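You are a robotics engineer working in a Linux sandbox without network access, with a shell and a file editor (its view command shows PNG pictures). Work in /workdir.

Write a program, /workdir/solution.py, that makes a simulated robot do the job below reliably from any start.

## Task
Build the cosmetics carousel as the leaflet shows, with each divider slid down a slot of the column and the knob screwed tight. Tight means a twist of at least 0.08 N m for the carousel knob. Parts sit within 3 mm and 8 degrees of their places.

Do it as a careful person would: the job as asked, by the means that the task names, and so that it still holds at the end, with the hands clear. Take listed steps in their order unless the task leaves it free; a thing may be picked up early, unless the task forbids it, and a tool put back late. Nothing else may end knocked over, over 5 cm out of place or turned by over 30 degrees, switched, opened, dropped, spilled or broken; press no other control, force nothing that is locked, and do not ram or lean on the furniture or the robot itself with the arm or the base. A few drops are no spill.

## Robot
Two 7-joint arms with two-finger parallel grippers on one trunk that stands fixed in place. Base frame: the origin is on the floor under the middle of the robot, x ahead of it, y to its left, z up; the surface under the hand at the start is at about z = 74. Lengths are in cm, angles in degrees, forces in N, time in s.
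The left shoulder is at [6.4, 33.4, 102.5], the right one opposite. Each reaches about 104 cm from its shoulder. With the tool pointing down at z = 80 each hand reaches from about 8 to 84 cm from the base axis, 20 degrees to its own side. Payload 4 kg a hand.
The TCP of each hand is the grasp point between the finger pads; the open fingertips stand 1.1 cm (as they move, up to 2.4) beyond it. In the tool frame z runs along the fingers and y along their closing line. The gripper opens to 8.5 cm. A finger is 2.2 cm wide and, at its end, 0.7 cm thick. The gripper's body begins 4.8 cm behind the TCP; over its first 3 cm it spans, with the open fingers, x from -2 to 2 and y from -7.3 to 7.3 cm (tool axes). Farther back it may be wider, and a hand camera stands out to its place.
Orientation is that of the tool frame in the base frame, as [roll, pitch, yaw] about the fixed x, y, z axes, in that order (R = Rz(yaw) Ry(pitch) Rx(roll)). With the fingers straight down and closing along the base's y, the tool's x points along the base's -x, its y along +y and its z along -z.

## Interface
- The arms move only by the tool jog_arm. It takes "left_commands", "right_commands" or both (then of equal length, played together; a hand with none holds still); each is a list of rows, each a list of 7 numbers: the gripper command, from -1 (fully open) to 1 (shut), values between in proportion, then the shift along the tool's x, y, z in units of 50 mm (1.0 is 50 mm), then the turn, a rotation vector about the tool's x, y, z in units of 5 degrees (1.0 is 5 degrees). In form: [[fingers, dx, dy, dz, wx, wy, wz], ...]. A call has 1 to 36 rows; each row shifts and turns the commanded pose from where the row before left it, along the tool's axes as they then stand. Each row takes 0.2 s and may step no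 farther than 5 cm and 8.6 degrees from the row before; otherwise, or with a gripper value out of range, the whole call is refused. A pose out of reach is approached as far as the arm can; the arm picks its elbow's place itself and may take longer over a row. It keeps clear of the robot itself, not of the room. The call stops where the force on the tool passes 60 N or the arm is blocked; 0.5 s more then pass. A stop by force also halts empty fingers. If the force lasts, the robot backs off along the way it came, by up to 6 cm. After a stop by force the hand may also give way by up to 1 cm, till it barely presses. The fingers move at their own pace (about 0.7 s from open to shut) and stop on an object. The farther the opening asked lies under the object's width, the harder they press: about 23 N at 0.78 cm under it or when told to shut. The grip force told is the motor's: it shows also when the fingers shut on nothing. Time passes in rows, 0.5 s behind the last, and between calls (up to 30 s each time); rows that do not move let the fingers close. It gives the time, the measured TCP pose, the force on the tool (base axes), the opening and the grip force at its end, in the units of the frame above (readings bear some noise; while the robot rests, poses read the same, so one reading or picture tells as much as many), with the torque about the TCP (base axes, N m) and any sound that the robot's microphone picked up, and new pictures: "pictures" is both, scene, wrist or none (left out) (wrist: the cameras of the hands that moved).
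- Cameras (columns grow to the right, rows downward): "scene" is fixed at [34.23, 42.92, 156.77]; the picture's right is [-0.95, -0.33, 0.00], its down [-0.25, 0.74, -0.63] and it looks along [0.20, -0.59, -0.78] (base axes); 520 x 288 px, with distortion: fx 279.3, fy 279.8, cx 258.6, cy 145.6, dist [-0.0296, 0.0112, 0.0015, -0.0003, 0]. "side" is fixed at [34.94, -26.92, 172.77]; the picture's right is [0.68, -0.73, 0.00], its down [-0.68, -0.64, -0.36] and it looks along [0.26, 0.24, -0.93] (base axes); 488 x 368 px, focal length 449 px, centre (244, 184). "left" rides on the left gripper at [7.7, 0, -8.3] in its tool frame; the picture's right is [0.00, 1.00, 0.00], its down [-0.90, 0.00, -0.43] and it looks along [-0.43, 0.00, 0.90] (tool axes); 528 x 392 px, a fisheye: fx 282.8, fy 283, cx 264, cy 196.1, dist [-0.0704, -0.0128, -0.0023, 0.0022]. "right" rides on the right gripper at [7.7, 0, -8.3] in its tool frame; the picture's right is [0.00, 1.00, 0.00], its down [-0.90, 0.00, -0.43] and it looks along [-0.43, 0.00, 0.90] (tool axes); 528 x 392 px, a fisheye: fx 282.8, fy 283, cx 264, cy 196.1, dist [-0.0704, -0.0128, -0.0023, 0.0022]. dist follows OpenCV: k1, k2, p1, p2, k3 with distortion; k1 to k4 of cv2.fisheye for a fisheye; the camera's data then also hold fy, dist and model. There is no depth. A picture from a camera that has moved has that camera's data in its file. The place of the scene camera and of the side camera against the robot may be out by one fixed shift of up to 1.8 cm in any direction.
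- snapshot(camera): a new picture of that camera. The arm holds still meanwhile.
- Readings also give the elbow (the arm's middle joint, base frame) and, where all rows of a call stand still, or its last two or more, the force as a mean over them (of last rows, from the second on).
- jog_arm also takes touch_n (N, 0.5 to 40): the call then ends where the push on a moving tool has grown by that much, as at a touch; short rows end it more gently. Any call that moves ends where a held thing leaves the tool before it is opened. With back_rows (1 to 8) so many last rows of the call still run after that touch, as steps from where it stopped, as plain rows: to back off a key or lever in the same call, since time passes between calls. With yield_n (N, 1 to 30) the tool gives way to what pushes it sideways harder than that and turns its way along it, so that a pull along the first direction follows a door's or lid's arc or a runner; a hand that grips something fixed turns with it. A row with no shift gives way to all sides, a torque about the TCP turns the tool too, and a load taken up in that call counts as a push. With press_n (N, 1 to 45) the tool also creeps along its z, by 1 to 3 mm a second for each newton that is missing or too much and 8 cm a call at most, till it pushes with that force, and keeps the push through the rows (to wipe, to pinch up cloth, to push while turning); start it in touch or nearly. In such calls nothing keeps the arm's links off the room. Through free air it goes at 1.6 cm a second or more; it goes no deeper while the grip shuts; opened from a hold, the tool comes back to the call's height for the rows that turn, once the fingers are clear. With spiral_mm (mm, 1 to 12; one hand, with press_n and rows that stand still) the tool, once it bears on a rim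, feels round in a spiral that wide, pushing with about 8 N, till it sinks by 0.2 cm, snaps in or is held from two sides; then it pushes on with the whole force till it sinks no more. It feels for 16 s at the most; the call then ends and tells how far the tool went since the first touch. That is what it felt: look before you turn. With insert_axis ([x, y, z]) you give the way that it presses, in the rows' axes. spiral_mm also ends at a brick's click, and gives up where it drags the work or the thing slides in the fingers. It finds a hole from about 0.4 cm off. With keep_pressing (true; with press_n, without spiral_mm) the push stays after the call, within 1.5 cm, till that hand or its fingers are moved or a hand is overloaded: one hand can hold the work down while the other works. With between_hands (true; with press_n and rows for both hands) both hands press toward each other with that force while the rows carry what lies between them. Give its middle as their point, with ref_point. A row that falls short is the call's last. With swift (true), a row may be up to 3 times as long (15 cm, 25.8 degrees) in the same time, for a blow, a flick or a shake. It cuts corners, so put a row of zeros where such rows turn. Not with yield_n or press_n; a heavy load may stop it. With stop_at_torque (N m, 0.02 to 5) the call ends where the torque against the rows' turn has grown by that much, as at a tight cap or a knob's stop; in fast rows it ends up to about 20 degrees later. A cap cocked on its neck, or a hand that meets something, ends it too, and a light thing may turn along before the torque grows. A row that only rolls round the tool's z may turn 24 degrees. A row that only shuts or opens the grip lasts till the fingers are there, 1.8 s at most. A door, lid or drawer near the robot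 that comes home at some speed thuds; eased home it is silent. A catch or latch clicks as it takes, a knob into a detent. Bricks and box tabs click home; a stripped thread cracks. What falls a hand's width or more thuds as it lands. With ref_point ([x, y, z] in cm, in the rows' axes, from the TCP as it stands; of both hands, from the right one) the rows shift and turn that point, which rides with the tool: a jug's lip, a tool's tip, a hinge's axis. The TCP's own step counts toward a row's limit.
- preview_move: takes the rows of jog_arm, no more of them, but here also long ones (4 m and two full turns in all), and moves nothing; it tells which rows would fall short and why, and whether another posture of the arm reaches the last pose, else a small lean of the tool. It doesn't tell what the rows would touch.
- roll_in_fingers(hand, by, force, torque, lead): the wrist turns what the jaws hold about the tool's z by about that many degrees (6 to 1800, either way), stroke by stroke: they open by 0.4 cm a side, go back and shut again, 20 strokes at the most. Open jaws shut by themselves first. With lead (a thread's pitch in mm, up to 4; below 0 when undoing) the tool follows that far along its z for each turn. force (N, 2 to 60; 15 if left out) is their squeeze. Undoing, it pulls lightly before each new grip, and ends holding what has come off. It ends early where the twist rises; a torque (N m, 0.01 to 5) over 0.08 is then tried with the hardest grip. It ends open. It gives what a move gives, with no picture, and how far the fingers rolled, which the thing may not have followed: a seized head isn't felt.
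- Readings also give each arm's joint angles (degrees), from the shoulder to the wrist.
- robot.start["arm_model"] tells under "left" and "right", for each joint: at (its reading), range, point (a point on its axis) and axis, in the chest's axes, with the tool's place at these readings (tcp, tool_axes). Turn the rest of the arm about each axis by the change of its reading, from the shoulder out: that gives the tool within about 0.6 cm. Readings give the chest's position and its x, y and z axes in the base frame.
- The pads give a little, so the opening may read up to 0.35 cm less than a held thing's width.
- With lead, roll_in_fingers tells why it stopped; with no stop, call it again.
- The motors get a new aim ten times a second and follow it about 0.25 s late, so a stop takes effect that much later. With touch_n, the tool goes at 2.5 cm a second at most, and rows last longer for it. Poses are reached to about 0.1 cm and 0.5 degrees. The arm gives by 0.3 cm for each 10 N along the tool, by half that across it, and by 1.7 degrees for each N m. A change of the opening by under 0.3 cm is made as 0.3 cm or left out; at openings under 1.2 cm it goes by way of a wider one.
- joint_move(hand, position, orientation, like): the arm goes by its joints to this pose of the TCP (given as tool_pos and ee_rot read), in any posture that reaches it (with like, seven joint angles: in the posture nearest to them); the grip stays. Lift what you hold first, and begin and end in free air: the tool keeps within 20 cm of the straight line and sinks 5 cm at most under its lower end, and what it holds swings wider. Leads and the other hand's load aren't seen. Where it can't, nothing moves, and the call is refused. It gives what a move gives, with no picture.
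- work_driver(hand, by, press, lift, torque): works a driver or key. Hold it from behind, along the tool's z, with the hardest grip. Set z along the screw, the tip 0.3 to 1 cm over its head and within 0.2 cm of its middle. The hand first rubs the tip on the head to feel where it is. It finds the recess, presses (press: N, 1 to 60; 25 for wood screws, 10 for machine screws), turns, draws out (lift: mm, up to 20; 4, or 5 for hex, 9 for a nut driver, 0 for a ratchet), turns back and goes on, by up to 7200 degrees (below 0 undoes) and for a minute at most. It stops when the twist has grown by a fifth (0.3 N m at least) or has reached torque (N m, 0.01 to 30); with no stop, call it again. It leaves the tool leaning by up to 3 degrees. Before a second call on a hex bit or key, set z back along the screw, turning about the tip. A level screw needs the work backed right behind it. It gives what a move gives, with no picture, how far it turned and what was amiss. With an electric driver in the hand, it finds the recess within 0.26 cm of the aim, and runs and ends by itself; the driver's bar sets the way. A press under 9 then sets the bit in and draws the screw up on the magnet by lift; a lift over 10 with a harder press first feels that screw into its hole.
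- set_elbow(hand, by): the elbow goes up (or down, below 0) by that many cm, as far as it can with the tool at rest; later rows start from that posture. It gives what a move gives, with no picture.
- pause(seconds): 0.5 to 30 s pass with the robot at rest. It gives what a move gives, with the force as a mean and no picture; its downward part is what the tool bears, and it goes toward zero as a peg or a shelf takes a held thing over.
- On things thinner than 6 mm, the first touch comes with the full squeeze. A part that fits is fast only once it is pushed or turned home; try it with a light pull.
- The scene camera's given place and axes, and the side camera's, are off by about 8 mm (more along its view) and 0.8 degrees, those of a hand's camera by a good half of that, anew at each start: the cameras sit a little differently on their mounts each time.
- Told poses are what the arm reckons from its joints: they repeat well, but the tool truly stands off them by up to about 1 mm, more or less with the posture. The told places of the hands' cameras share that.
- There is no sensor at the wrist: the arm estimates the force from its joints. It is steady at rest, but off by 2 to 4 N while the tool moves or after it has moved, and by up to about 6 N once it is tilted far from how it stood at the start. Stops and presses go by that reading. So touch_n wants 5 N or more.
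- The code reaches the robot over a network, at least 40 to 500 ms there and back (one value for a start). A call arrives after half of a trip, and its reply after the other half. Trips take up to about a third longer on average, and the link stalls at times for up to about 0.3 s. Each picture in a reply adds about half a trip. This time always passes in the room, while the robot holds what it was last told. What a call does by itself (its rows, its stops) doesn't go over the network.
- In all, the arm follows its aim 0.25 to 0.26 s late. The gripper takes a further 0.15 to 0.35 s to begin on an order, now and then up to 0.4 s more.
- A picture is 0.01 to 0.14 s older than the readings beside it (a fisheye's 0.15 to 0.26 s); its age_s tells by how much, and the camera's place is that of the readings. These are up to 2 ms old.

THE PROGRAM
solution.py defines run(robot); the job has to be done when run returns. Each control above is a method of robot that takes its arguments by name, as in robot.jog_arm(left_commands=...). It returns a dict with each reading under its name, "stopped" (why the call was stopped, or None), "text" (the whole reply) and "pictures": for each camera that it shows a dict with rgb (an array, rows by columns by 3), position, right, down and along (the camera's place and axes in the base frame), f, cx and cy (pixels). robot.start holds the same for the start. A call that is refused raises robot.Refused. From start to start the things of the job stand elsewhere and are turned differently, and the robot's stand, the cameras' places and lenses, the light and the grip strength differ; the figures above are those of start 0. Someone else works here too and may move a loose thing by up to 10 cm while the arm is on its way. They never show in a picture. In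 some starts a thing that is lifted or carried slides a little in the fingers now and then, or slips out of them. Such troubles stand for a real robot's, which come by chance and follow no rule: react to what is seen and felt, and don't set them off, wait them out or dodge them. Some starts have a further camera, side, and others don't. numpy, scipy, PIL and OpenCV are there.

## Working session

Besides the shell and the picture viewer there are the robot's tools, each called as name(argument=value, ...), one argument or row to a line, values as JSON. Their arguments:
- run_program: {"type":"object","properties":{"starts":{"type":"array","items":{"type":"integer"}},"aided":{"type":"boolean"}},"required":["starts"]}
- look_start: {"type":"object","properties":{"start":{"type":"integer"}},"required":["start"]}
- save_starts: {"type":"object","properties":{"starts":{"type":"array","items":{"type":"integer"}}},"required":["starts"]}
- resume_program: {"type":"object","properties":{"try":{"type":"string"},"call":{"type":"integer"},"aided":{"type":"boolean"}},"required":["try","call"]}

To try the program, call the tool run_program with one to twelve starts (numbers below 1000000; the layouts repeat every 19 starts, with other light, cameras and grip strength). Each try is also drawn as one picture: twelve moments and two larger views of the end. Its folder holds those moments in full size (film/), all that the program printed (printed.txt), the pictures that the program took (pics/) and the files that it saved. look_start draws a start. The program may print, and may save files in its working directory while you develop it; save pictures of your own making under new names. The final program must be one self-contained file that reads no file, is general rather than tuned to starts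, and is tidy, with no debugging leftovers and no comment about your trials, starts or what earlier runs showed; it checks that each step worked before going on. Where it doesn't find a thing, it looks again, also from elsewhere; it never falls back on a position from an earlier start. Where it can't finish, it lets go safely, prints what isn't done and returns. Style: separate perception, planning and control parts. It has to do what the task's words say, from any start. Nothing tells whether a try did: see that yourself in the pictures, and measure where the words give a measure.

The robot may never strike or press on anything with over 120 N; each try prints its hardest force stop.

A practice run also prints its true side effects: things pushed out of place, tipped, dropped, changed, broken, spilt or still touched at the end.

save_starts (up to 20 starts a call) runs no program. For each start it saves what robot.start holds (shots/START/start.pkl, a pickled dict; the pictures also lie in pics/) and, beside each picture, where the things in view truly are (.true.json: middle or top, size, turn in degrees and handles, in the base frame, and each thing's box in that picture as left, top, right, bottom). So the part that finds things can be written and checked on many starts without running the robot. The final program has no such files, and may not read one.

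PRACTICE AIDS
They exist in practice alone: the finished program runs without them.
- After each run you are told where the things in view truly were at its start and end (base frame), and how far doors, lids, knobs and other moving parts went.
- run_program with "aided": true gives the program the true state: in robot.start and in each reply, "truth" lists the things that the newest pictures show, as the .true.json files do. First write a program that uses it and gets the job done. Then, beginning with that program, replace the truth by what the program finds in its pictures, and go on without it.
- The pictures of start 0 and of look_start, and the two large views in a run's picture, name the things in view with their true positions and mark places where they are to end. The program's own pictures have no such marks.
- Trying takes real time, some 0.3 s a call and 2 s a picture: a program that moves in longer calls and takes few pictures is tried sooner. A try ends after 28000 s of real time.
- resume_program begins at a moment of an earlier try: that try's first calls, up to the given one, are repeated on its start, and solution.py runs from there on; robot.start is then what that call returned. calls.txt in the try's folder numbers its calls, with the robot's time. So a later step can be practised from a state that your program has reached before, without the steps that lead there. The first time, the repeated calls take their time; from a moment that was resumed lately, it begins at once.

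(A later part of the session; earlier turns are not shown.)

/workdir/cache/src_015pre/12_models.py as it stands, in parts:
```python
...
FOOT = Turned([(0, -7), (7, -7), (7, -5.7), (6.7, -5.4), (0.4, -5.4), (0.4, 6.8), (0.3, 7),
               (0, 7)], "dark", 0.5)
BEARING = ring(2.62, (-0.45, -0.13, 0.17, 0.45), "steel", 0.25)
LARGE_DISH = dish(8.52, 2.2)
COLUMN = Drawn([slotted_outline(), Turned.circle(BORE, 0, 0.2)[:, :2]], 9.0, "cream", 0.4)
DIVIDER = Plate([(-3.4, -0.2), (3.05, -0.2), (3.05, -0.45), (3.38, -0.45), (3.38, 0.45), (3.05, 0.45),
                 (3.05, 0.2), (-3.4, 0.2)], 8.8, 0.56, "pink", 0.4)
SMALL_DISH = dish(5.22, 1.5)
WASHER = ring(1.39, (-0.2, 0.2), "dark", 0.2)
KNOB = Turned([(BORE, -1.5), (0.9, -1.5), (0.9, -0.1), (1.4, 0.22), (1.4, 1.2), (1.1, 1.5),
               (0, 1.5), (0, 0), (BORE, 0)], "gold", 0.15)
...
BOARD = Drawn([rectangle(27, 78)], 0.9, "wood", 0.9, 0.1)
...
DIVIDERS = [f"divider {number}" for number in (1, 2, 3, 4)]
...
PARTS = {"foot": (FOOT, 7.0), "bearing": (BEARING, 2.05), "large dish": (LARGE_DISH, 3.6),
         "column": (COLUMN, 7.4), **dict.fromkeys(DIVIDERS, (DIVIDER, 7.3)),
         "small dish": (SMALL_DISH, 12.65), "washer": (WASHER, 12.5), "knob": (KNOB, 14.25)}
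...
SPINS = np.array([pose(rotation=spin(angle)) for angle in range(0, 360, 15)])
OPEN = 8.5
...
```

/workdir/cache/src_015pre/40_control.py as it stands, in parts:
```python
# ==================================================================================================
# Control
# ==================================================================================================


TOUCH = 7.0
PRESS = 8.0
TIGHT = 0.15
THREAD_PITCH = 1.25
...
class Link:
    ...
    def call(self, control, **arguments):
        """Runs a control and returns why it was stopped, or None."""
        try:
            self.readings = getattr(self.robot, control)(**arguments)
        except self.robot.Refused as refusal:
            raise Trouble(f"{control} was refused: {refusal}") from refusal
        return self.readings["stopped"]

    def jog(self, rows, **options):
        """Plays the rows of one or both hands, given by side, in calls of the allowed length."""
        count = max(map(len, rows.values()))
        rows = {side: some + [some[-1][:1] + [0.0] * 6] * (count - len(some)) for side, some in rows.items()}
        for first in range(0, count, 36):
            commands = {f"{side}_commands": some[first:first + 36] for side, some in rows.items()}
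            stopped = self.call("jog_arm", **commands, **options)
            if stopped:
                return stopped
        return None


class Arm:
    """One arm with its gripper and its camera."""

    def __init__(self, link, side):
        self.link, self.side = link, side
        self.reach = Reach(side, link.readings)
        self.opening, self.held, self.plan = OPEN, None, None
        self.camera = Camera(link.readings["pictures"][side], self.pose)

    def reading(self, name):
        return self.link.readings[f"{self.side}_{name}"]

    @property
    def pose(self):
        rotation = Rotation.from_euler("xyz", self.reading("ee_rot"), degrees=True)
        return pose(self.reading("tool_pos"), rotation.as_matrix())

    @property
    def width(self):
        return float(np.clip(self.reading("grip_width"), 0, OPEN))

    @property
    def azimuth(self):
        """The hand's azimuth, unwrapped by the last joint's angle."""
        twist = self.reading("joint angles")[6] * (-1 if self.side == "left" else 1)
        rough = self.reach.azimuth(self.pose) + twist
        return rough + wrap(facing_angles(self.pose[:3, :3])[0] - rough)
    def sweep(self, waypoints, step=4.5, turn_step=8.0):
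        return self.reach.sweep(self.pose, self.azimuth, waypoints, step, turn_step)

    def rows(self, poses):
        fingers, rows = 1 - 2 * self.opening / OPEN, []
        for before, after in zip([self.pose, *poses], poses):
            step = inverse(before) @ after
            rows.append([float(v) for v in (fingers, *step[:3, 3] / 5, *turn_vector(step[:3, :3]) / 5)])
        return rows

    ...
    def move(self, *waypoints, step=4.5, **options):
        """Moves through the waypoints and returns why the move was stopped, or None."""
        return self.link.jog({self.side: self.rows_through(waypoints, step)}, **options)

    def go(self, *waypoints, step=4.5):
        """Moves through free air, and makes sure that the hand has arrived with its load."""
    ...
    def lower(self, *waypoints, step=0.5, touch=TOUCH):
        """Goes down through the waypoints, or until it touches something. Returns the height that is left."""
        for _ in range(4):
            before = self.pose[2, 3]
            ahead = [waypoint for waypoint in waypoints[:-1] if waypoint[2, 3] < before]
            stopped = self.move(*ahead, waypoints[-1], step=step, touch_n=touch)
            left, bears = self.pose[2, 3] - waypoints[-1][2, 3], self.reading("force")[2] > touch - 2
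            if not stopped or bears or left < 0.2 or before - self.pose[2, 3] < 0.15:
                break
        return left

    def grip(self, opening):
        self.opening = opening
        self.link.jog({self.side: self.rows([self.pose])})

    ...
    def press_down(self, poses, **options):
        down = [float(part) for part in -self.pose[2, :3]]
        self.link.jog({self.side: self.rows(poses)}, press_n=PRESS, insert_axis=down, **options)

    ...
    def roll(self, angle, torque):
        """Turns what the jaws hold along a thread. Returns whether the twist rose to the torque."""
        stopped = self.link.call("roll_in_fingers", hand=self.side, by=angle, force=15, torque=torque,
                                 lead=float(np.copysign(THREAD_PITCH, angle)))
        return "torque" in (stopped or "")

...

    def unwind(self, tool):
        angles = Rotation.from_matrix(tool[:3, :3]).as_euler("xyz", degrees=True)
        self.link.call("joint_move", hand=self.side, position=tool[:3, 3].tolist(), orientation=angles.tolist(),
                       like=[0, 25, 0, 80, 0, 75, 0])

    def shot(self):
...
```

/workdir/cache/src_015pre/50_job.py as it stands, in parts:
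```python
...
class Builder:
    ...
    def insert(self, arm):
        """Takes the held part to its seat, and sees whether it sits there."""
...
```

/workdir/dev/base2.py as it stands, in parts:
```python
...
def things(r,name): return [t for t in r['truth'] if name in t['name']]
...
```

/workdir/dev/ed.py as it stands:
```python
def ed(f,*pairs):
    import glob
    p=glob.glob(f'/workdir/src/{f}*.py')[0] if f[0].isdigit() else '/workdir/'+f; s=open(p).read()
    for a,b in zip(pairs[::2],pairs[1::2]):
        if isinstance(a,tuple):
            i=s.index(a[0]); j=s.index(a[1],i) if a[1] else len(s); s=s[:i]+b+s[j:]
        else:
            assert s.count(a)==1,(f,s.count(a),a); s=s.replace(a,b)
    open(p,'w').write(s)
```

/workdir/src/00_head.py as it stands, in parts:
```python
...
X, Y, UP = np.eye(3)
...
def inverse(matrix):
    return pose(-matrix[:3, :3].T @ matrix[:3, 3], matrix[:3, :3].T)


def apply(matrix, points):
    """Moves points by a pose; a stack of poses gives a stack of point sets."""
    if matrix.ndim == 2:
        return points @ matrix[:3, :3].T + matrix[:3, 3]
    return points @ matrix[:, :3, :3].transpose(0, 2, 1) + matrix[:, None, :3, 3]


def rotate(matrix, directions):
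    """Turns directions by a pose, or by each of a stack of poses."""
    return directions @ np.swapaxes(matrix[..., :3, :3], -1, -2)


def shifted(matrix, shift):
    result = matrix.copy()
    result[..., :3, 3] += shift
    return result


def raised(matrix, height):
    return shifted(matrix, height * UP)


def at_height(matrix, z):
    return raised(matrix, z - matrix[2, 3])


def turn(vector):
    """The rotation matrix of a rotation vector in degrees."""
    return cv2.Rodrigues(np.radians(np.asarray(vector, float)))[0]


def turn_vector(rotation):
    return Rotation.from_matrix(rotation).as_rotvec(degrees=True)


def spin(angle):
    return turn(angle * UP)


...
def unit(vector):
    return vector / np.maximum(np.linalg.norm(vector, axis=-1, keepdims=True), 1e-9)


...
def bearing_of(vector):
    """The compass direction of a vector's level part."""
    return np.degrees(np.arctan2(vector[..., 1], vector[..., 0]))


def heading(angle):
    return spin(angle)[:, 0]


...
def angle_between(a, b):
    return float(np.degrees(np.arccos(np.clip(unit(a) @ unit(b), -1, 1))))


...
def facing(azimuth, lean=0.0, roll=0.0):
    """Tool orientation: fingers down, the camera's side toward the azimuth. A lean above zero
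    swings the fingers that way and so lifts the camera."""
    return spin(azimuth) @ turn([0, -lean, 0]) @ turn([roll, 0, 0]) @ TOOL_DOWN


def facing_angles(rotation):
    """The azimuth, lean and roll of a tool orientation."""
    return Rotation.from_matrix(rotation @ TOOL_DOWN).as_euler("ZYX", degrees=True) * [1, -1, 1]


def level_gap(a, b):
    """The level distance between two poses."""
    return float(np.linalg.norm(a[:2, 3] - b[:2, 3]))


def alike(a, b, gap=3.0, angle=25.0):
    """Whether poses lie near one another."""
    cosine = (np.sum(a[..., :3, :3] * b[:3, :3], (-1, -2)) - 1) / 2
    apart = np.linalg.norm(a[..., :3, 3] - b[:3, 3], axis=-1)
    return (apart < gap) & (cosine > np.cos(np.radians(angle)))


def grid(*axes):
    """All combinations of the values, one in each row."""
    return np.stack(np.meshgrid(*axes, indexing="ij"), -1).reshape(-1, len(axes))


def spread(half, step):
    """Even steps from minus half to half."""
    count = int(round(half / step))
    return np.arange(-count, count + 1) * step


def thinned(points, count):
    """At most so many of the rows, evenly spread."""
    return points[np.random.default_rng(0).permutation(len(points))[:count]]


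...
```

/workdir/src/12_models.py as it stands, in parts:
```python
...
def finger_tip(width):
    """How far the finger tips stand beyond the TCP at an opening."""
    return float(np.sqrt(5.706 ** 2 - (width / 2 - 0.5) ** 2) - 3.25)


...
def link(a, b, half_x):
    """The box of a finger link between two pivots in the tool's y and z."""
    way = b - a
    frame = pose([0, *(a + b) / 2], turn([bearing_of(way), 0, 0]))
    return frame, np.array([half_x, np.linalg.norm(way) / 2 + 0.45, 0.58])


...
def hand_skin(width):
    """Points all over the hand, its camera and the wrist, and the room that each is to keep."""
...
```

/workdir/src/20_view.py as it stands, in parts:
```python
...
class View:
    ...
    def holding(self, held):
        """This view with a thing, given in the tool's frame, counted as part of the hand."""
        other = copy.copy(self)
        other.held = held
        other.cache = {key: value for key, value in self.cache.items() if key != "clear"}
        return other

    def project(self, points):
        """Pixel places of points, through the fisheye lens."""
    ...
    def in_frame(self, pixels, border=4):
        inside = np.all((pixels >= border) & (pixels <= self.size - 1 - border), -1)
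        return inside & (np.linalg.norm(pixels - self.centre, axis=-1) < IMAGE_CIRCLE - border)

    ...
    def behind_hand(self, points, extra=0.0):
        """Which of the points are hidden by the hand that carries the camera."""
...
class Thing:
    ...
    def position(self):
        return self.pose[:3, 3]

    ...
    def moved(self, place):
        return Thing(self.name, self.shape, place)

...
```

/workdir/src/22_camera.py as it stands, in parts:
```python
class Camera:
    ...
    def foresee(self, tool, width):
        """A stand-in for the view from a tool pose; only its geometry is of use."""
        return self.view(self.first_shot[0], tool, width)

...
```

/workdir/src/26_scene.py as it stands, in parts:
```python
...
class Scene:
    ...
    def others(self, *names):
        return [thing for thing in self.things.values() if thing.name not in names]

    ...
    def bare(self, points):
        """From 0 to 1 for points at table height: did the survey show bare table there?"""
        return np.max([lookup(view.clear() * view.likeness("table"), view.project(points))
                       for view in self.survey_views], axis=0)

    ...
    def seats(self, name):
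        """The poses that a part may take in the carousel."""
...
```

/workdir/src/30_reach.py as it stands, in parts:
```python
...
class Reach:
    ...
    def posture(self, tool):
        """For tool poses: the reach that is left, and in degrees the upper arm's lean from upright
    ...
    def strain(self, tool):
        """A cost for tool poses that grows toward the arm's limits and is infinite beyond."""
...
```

```bash
cd /workdir && cat > src/32_plan.py <<'EOF'
# How a shape is pinched, in its own frame: the point between the pads, the closing line, the width
# there, the least height of the finger tips, and from how far over its seat it is let go (None for
# a pinch that can't seat it).
Pinch = collections.namedtuple("Pinch", "anchor axis width floor drop")
# Where a part is to go: its possible poses with a cost for each, how far above them it sets out,
# and whether that is its seat in the carousel.
Goal = collections.namedtuple("Goal", "places costs rise final")
# A grip: the arm, its tool pose, the part's pose in the tool frame, the pinch, and its goal.
Plan = collections.namedtuple("Plan", "arm tool hold pinch goal")

ANY = -np.inf


def both_ways(*pinches):
    return [pinch._replace(axis=sign * pinch.axis) for pinch in pinches for sign in (1, -1)]


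PINCHES = {
    FOOT: [Pinch((0, 0, 5.2), Y, 0.8, ANY, 0.0)],
    BEARING: [Pinch((0, 0, 0), Y, 5.1, -0.55, 0.3)],
    LARGE_DISH: both_ways(Pinch((8.33, 0, 0), X, 0.3, -0.5, 0.15)),
    COLUMN: [Pinch((0, 0, 3.2), Y, 3.6, ANY, 0.1), Pinch((0, 0, 1.0), Y, 3.6, ANY, 0.2)],
    DIVIDER: both_ways(
        Pinch((0.5, 0, 3.15), Y, 0.4, ANY, 0.1), Pinch((0, 0, 3.6), X, 6.8, ANY, 4.4),
        Pinch((-2.4, 0, 3.3), Y, 0.4, ANY, None), Pinch((-2.4, 0, 0), Y, 0.4, ANY, None),
        Pinch((2.9, 0, 0), Y, 0.85, ANY, None), Pinch((0, 0, 1.0), X, 6.8, ANY, None)),
    SMALL_DISH: both_ways(Pinch((5.05, 0, 0), X, 0.3, -0.17, 0.15)),
    WASHER: [Pinch((0, 0, 0), Y, 2.7, -0.4, 0.35)],
    KNOB: [Pinch((0, 0, 0.6), Y, 2.8, ANY, 0.25)],
}
# The turns that lay a shape on its side, about the line along which it is then pinched.
LYING = {COLUMN: 90 * Y, KNOB: 90 * Y, DIVIDER: 90 * X}
FLIP = pose(rotation=turn(180 * X))
LEANS = np.array([pose(rotation=turn(lean * Y))
                  for lean in (-45, -36, -25, -12, 0, 12, 24, 35, 45, 55, 63)])
PAD_HALF = 1.1
WORST = 40.0  # the highest cost at which a grip is still tried


def opening_for(pinch):
    return min(pinch.width + 2.2, OPEN)


def tip_corners(*widths):
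    """The corners of both finger tips at each of the openings, in the tool frame."""
    return np.array([(x, side * (width / 2 + y), finger_tip(width)) for width in widths
                     for x, y, side in grid((-PAD_HALF, PAD_HALF), (0, 0.72), (-1, 1))])


def bites(thing, tools, width):
    """For tool poses: whether both pads get a hold on a thing."""
    depths = finger_tip(width) - np.arange(0.1, 2 * PAD_HALF, 0.2)
    pads = [grid(spread(1.0, 0.2), [side * max(width / 2 - 0.15, 0)], depths) for side in (1, -1)]
    return np.all([thing.distance(apply(tools, pad)).min(1) < 0.02 for pad in pads], axis=0)


def equivalents(thing):
    """The poses of a thing that look alike."""
    if thing.shape.round:
        tipped = spin(bearing_of(thing.axis)) @ turn(angle_between(thing.axis, UP) * Y)
        return pose(thing.position, tipped) @ SPINS
    turns = QUARTERS if thing.shape is COLUMN else QUARTERS[:1]
    return thing.pose @ np.concatenate([turns, turns @ FLIP])


def slant(tools):
    """A cost for tool poses that lean, most of all sideways or with the camera low."""
    x, y, z = np.degrees(np.arcsin(np.clip(np.moveaxis(tools[..., 2, :3], -1, 0), -1, 1)))
    return np.where(x > 0, x / 55, x / 30) ** 2 + (y / 12) ** 2 + np.maximum(z + 25, 0) ** 2 / 30


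def detour(places, position):
    """A cost for carrying a part from a position to places."""
    return 0.01 * np.linalg.norm(places[:, :3, 3] - position, axis=1)


class Planner:
    """Chooses grips, places and ways that the arms can reach and that keep clear of the scene.
    It shuns the tool poses that have failed."""

    def __init__(self, scene, arms):
        self.scene, self.arms, self.failed = scene, arms, []

    def room(self, tool, width, held=None, ignore=()):
        """The least gap that the hand, and what it holds, keep to the scene."""
        points, margins = hand_skin(round(width * 5) / 5)
        gap = (self.scene.distance(apply(tool, points), ignore) - margins).min()
        if held:
            gap = min(gap, self.scene.distance(apply(tool, held.skin()), ignore).min())
        return float(gap)

    def effort(self, arm, tools, rise):
        """The cost of working at tool poses, and up to some height over them."""
        cost = slant(tools) + (arm.reach.strain(tools) + arm.reach.strain(raised(tools, rise))) / 2
        return cost + sum(3.0 * alike(tools, tool) for tool in self.failed)

    # -------------------------------------------------------------------------------------- goals

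    def free_spot(self, name, wish, radius):
        """A roomy place on the bare table in front of the board, near the wished one."""
        scene = self.scene
        front = scene.things["board"].position[0] - BOARD.half[0]
        spots = grid(np.arange(front - 18, front - 3, 1.5), spread(42, 1.5), [scene.table])
        costs = 0.1 * np.linalg.norm(spots[:, :2] - wish, axis=1)
        for thing in scene.others(name):
            gaps = thing.distance(spots + min(thing.position[2] - scene.table, 3) * UP)
            costs += np.maximum(radius - 5 * (thing.shape is BOARD) - gaps, 0) ** 2 / 8
        for offset in (np.zeros(3), *(0.5 * radius * SPINS[::4, :3, 0])):
            costs += 1 - scene.bare(spots + offset)
        return spots[costs.argmin()]

    def free_places(self, thing, height):
        """Poses of any heading over the free table: midway for the foot, else to either side."""
        if thing.shape is FOOT:
            spots = [self.free_spot(thing.name, (46, 0), 15)]
        else:
            spots = [self.free_spot(thing.name, (54, y), thing.shape.half[0] + 10) for y in (-24, 24)]
        return np.concatenate([pose(spot + height * UP) @ SPINS for spot in spots])

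    def standing(self, thing):
        """The goal of setting a part upright on the free table."""
        places = self.free_places(thing, thing.shape.half[2])
        return Goal(places, detour(places, thing.position), 4.0, False)

    def lying(self, thing):
        """The goal of laying a part on the free table, turned so that it can be stood up next."""
        tipped = [pose(rotation=turn(sign * LYING[thing.shape])) for sign in (1, -1)]
        spots = self.free_places(thing, np.abs(tipped[0][2, :3]) @ thing.shape.half)
        places, costs = np.concatenate([spots @ tip for tip in tipped]), []
        for place in places:
            ways = bearing_of(-place[:3, 2]) + np.array([0] if thing.shape is KNOB else [0, 180])
            tools = np.array([pose(place[:3, 3] + 2 * UP, facing(way + back, lean))
                              for way in ways for back, lean in ((0, 55), (180, -36))])
            efforts = np.min([self.effort(arm, tools, 6) for arm in self.arms], axis=0)
            usable = [effort for tool, effort in zip(tools, efforts)
                      if effort < WORST / 2 and self.room(tool, 5, ignore=[thing.name]) > 0]
            costs.append(min(usable, default=WORST / 2))
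        return Goal(places, np.array(costs) + detour(places, thing.position), 4.0, False)

    def aside(self, thing):
        """The goal of setting a part on the free table, tilted as it is."""
        tilt = pose(rotation=thing.pose[:3, :3])
        places = self.free_places(thing, -apply(tilt, thing.shape.skin)[:, 2].min()) @ tilt
        return Goal(places, detour(places, thing.position), 4.0, False)

    def seated(self, thing):
        """The goal of setting a part in its seat, from over the rod's tip or the column's top."""
        shape, height = PARTS[thing.name]
        entry = PARTS["column"][1] + COLUMN.half[2] if shape is DIVIDER else 2 * FOOT.half[2]
        return Goal(self.scene.seats(thing.name), 0.0, entry - height + shape.half[2], True)

    # -------------------------------------------------------------------------------------- grips

    def grasps(self, thing):
        """Yields the pinches of a thing, each with a pose of the thing and tool poses that make it.
        These are drawn back as far as the finger tips need to clear what the thing lies on."""
        for place, pinch in itertools.product(equivalents(thing), PINCHES[thing.shape]):
            closing, anchor = rotate(place, pinch.axis), apply(place, np.array(pinch.anchor, float))
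            if abs(closing[2]) > 0.8:
                continue
            down = unit(closing[2] * closing - UP)
            tools = (pose(anchor, np.column_stack([np.cross(closing, down), closing, down]))
                     @ LEANS @ pose((PAD_HALF - finger_tip(pinch.width)) * UP))
            backs = np.arange(0, 2, 0.02)[:, None] * -down
            tips = apply(tools, tip_corners(pinch.width, opening_for(pinch)))[:, :, None] + backs
            gaps = self.scene.distance(tips.reshape(-1, 3), [thing.name], 0.1)
            heights = tips[..., 2] - anchor[2] + pinch.anchor[2]
            clear = np.all((gaps.reshape(heights.shape) > 0.05) & (heights > pinch.floor), axis=1)
            tools = shifted(tools, backs[clear.argmax(1)])
            yield pinch, place, tools[clear.any(1) & bites(thing, tools, pinch.width)]

    def ends(self, arm, hold, pinch, goal):
        """The tool poses that put a held thing at a goal's places, and their costs."""
        drop = pinch.drop if goal.final else 0.15
        tools = raised(goal.places @ inverse(hold), drop)
        return tools, self.effort(arm, tools, goal.rise) + goal.costs + drop

    def best_end(self, name, pinch, tools, costs):
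        """Index and cost of the cheapest end pose at which the hand has room to let go."""
        for index in np.argsort(costs)[:12]:
            gaps = (self.room(tools[index], width, ignore=[name])
                    for width in (pinch.width, opening_for(pinch)))
            if costs[index] < np.inf and all(gap > -0.1 for gap in gaps):
                return index, costs[index]
        return None, np.inf

    def crowding(self, name, tool, pinch):
        """A cost for the lack of room round a grasp; infinite where the hand would touch."""
        opening = opening_for(pinch)
        if self.room(tool, opening) < -0.03 or self.room(tool, pinch.width, ignore=[name]) < -0.1:
            return np.inf
        least = min(self.room(raised(tool, rise), opening) for rise in (0.6, 2.5, 5))
        return 6 * max(0.6 - least, 0) if least > 0 else np.inf

    def transfer(self, thing, grasps, goal, limit, earlier):
        """The best of the grasps by which a thing can also be set at the goal, or None if all cost
        more than the limit. An earlier plan is kept unless another is clearly better."""
        options = []
        for (pinch, place, tools), arm in itertools.product(grasps, self.arms):
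            costs = 0.5 * self.effort(arm, tools, 6) + 0.005 * level_gap(arm.pose, place)
            if earlier and arm is earlier.arm:
                costs -= alike(tools, earlier.tool)
            for tool, cost in zip(tools[costs < limit], costs[costs < limit]):
                plan = Plan(arm, tool, inverse(tool) @ place, pinch, goal)
                askew = thing.shape is KNOB and angle_between(-plan.hold[:3, 2], UP) > 3
                if not (goal.final and (askew or pinch.drop is None)):
                    ends = self.ends(arm, plan.hold, pinch, goal)
                    options.append((cost + ends[1].min(), cost, plan, ends))
        best, least = None, limit
        for bound, cost, plan, ends in sorted(options, key=lambda option: option[0]):
            if bound >= least:
                break
            cost += self.crowding(thing.name, plan.tool, plan.pinch)
            if cost < least:
                cost += self.best_end(thing.name, plan.pinch, *ends)[1]
            if cost < least:
                best, least = plan, cost
        return best

    def next_move(self, name, earlier=None, regrips=0):
        """Plans a part's way to its seat; if no grip serves well for that, to a better rest. The
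        more often the part was set down already, the more awkward a grip is accepted."""
        thing = self.scene.things[name]
        rests = [self.standing] + [self.lying] * (thing.shape in LYING)
        goals = [self.seated] * (name != "foot") + (rests[::-1] if name in DIVIDERS else rests)
        goals, grasps = [functools.lru_cache(goal) for goal in goals], list(self.grasps(thing))
        usual = 6 + 3 * regrips + 5 * (name in DIVIDERS)
        for limit, goal in itertools.product((usual, usual + 5, WORST), goals):
            plan = self.transfer(thing, grasps, goal(thing), limit, earlier)
            if plan:
                return plan
        aside = self.aside(thing)
        if any(level_gap(place, thing.pose) < 8 for place in aside.places):
            return None
        return self.transfer(thing, grasps, aside, WORST, earlier)

    def pulls(self, thing):
        """The level shifts along which a part is free to slide, first those into the open."""
        distance = functools.partial(self.scene.distance, ignore=[thing.name])
        skin = thing.skin() + 0.3 * UP
        around = thing.position + grid(spread(9, 1.5), spread(9, 1.5), [0.3, 2, 4, 7])
        shifts = [shift for length in (4, 8) for shift in length * SPINS[::2, :3, 0]
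                  if all(distance(skin + share * shift).min() > -0.1 for share in (0.3, 0.6, 1))]
        return sorted(shifts, key=lambda shift: np.mean(distance(around + shift) < 0.2))

    def drag(self, thing):
        """For a part that can't be gripped where it lies: an arm, the tool pose at which its shut
        fingers bear on the part, and the level shift that takes the part into the open. Or None."""
        skin, tools = thing.skin(), []
        offsets = 0.3 * thing.shape.radius * grid((0, -1, 1), (0, -1, 1), [0])
        for spot in thing.position + offsets[np.argsort(np.linalg.norm(offsets, axis=1))]:
            under = skin[np.linalg.norm((skin - spot)[:, :2], axis=1) < 0.9, 2]
            for azimuth, lean in grid(range(-90, 91, 45), (0, 25)) if len(under) else ():
                tip = pose([*spot[:2], under.max()], facing(azimuth, lean))
                tools.append(tip @ pose(-finger_tip(0) * UP))
        for shift, tool, arm in itertools.product(self.pulls(thing), tools, self.arms):
            way = np.array([shifted(tool, step) for step in (4 * UP, 0, shift / 2, shift)])
            gaps = (self.room(stop, 0, ignore=[thing.name]) for stop in way)
            if self.effort(arm, way, 4).max() < 6 and all(gap > 0.1 for gap in gaps):
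                return arm, tool, shift
        return None

    # -------------------------------------------------------------------------------------- views

    def vantages(self, arm, tool, points):
        """Yields tool poses, level with a given one, from which the camera sees points past the
        hand and its load, the best first, each with its line of sight."""
        view = arm.camera.foresee(tool, arm.width if arm.held else arm.opening).holding(arm.held)
        shifts = grid(spread(15, 1.5), spread(15, 1.5), [0])
        seeming = (points - shifts[:, None]).reshape(-1, 3)
        seen = view.in_frame(view.project(seeming), 30) & ~view.behind_hand(seeming, 0.3)
        rays = points.mean(0) - shifts - view.eye
        tools = shifted(np.tile(tool, (len(shifts), 1, 1)), shifts)
        costs = (30 * (1 - seen.reshape(len(shifts), -1).mean(1)) + np.linalg.norm(rays, axis=1)
                 + 0.5 * np.linalg.norm(shifts, axis=1) + arm.reach.strain(tools))
        width = max(arm.width, arm.opening)
        for index in np.argsort(costs)[:200]:
            if costs[index] < np.inf and self.room(tools[index], width, arm.held) > 0.5:
                yield tools[index], rays[index]

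    def peeks(self, arm, tool, thing):
        """Two tool poses from which to look at a thing under the hand: one from the side, and one
        close over a given pose."""
        low = raised(tool, 5)
        sight = thing.position - arm.camera.foresee(low, OPEN).eye
        for high, ray in self.vantages(arm, raised(tool, 9), thinned(thing.skin(), 24)):
            if angle_between(ray, sight) > 16:
                return high, low
        return raised(tool, 8), low

    def sights(self, arm, tool, points):
        """Two vantages, level with a tool pose, that show points from different sides; the better
        one comes last."""
        vantages = self.vantages(arm, tool, points)
        best, sight = next(vantages, (tool, UP))
        seconds = (other for other, ray in vantages if angle_between(ray, sight) > 22)
        return [*itertools.islice(seconds, 1), best]

    def overlook(self, point):
        """An empty arm and a tool pose that show the table round a point from above, or None."""
        tools = np.array([
            at_height(pose(point - back * heading(way), facing(way, lean)), self.scene.table + z)
            for way in range(-90, 91, 30) for z in (21, 26)
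            for lean, back in ((0, 0), (20, 6), (35, 13))])
        options = [(cost + 0.02 * level_gap(arm.pose, tool), arm, tool)
                   for arm in self.arms if not arm.held
                   for tool, cost in zip(tools, self.effort(arm, tools, 0))]
        for cost, arm, tool in sorted(options, key=lambda option: option[0]):
            if cost < 10 and self.room(tool, OPEN) > 2:
                return arm, tool
        return None

    # --------------------------------------------------------------------------------------- ways

    def way_out(self, arm, least):
        """The lowest tool pose straight over the present one where hand and load are free."""
        tools = [raised(arm.pose, rise) for rise in np.arange(least, 17, 0.5)]
        free = (tool for tool in tools if self.room(tool, arm.width, arm.held) > 0.8)
        return next(free, tools[-1])

    def rest(self, arm):
        """A tool pose to the arm's own side that leaves the table to the other arm."""
        side = np.sign(arm.reach.shoulder[1])
        tools = [pose([x, side * y, self.scene.table + z], facing(0))
                 for x, y, z in ((44, 50, 27), (36, 62, 27), (46, 48, 36), (46, 38, 27))]
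        return max(tools, key=lambda tool: min(self.room(tool, OPEN), 2.5))

    def ways(self, arm, goal):
        """Yields lists of waypoints to a tool pose: straight, then over ever greater heights."""
        def pulled_in(tool):
            inward = unit((arm.reach.shoulder - tool[:3, 3]) * [1, 1, 0])
            choices = [shifted(tool, pull * inward) for pull in (0, 3, 6, 10, 15, -5, -10)]
            return next((choice for choice in choices if arm.reach.strain(choice) < 4), tool)

        def righted(tool):
            return pulled_in(pose(tool[:3, 3], facing(facing_angles(tool[:3, :3])[0])))

        yield [goal]
        start, shoulder = arm.pose, arm.reach.shoulder
        for rise in (0, 2, 4, 7, 10, 14, 18, 23):
            height = max(start[2, 3], goal[2, 3]) + rise
            first, last = (pulled_in(at_height(end, height)) for end in (start, goal))
            yield [first, last, goal]
            yield [first, righted(first), righted(last), last, goal]
            middle = (first[:3, 3] + last[:3, 3]) / 2 - shoulder
            easy = pose(shoulder + 48 * unit(middle * [1, 1, 0]), facing(bearing_of(middle)))
            yield [first, at_height(easy, height), last, goal]

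    def route(self, arm, goal):
        """Waypoints to a tool pose, in reach and clear of the scene, or None."""
        width = arm.width if arm.held else max(arm.width, arm.opening)
        ends = [(end, self.room(end, width, arm.held)) for end in (arm.pose, goal)]
        best, least = None, 1.5
        for way in self.ways(arm, goal):
            way = [b for a, b in zip([arm.pose, *way], way) if b is goal or not alike(a, b, 0.3, 1)]
            tools = np.array(arm.sweep(way, 2.0, 6.0))
            if np.isinf(arm.reach.strain(tools[2:])).any():
                continue
            lack = 0.0
            for tool in tools:
                wanted = min(2.0, *(gap + 0.15 * level_gap(tool, end) for end, gap in ends))
                gap = self.room(tool, width, arm.held)
                lack = max(lack, (wanted - gap) * (1 if gap > 0.3 else 5))
                if lack >= least:
                    break
            if lack < 0.15:
                return way
            if lack < least:
                best, least = way, lack
        return best


EOF
cat > /tmp/e8.py <<'EOF'
import sys; sys.path.insert(0,'dev')
from ed import ed
ed('32','''            spots = [self.free_spot(thing.name, (54, y), thing.shape.half[0] + 10) for y in (-24, 24)]
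''','''            radius = thing.shape.half[0] + 10
            spots = [self.free_spot(thing.name, (54, y), radius) for y in (-24, 24)]
''')
ed('40',
'''# ==================================================================================================


TOUCH = 7.0
PRESS = 8.0
TIGHT = 0.15
THREAD_PITCH = 1.25
''','''# ==================================================================================================

TOUCH = 7.0  # N
PRESS = 8.0  # N
TIGHT = 0.15  # N m, well over the 0.08 that count as tight
THREAD_PITCH = 1.25  # mm
''',
('        rows = {side: some + [some','            stopped = self.call("jog_arm"'),
'''        rows = {f"{side}_commands": some + [some[-1][:1] + [0.0] * 6] * (count - len(some))
                for side, some in rows.items()}
        for first in range(0, count, 36):
            commands = {key: some[first:first + 36] for key, some in rows.items()}
''',
'''    """One arm with its gripper and its camera."""
''','''    """One arm with its gripper and its camera. A held thing is kept in the tool's frame."""
''',
'''    @property
    def azimuth(self):''','''    @property
    def load(self):
        """The held thing in the base frame."""
        return self.held.moved(self.pose @ self.held.pose)

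    @property
    def azimuth(self):''',
'''            rows.append([float(v) for v in (fingers, *step[:3, 3] / 5, *turn_vector(step[:3, :3]) / 5)])
''','''            rows.append(np.r_[fingers, step[:3, 3] / 5, turn_vector(step[:3, :3]) / 5].tolist())
''',
'''    def rows(self, poses):
''','''    def rows(self, poses):
        """The rows of jog_arm that step through the poses."""
''',
('        """Goes down through the waypoints, or','    def grip('),
'''        """Goes down through the waypoints until it bears on something; a stop with nothing borne
        comes from the force estimate's error. Returns the height that is left."""
        for _ in range(4):
            before = self.pose[2, 3]
            ahead = [waypoint for waypoint in waypoints[:-1] if waypoint[2, 3] < before]
            stopped = self.move(*ahead, waypoints[-1], step=step, touch_n=touch)
            left = self.pose[2, 3] - waypoints[-1][2, 3]
            bears = self.reading("force")[2] > touch - 2
            if not stopped or bears or left < 0.2 or before - self.pose[2, 3] < 0.15:
                break
        return left

''',
'''        down = [float(part) for part in -self.pose[2, :3]]
''','''        down = (-self.pose[2, :3]).tolist()
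''',
'''        stopped = self.link.call("roll_in_fingers", hand=self.side, by=angle, force=15, torque=torque,
                                 lead=float(np.copysign(THREAD_PITCH, angle)))
''','''        stopped = self.link.call("roll_in_fingers", hand=self.side, by=angle, force=15,
                                 torque=torque, lead=float(np.copysign(THREAD_PITCH, angle)))
''',
'''        self.link.call("joint_move", hand=self.side, position=tool[:3, 3].tolist(), orientation=angles.tolist(),
                       like=[0, 25, 0, 80, 0, 75, 0])
''','''        self.link.call("joint_move", hand=self.side, position=tool[:3, 3].tolist(),
                       orientation=angles.tolist(), like=[0, 25, 0, 80, 0, 75, 0])
''',
'''    def unwind(self, tool):
''','''    def unwind(self, tool):
        """Goes to a tool pose by the joints, into the usual posture."""
''')
EOF
python3 /tmp/e8.py; tail -c 200 src/40_control.py | cat -A | tail -4; awk 'length>100{print FILENAME":"FNR": "$0}' src/3*.py src/4*.py; grep -rn "floor(" src | head
```

```text
    def look(self):$
        return self.camera.view(*self.shot(), self.width)$
$
$
```

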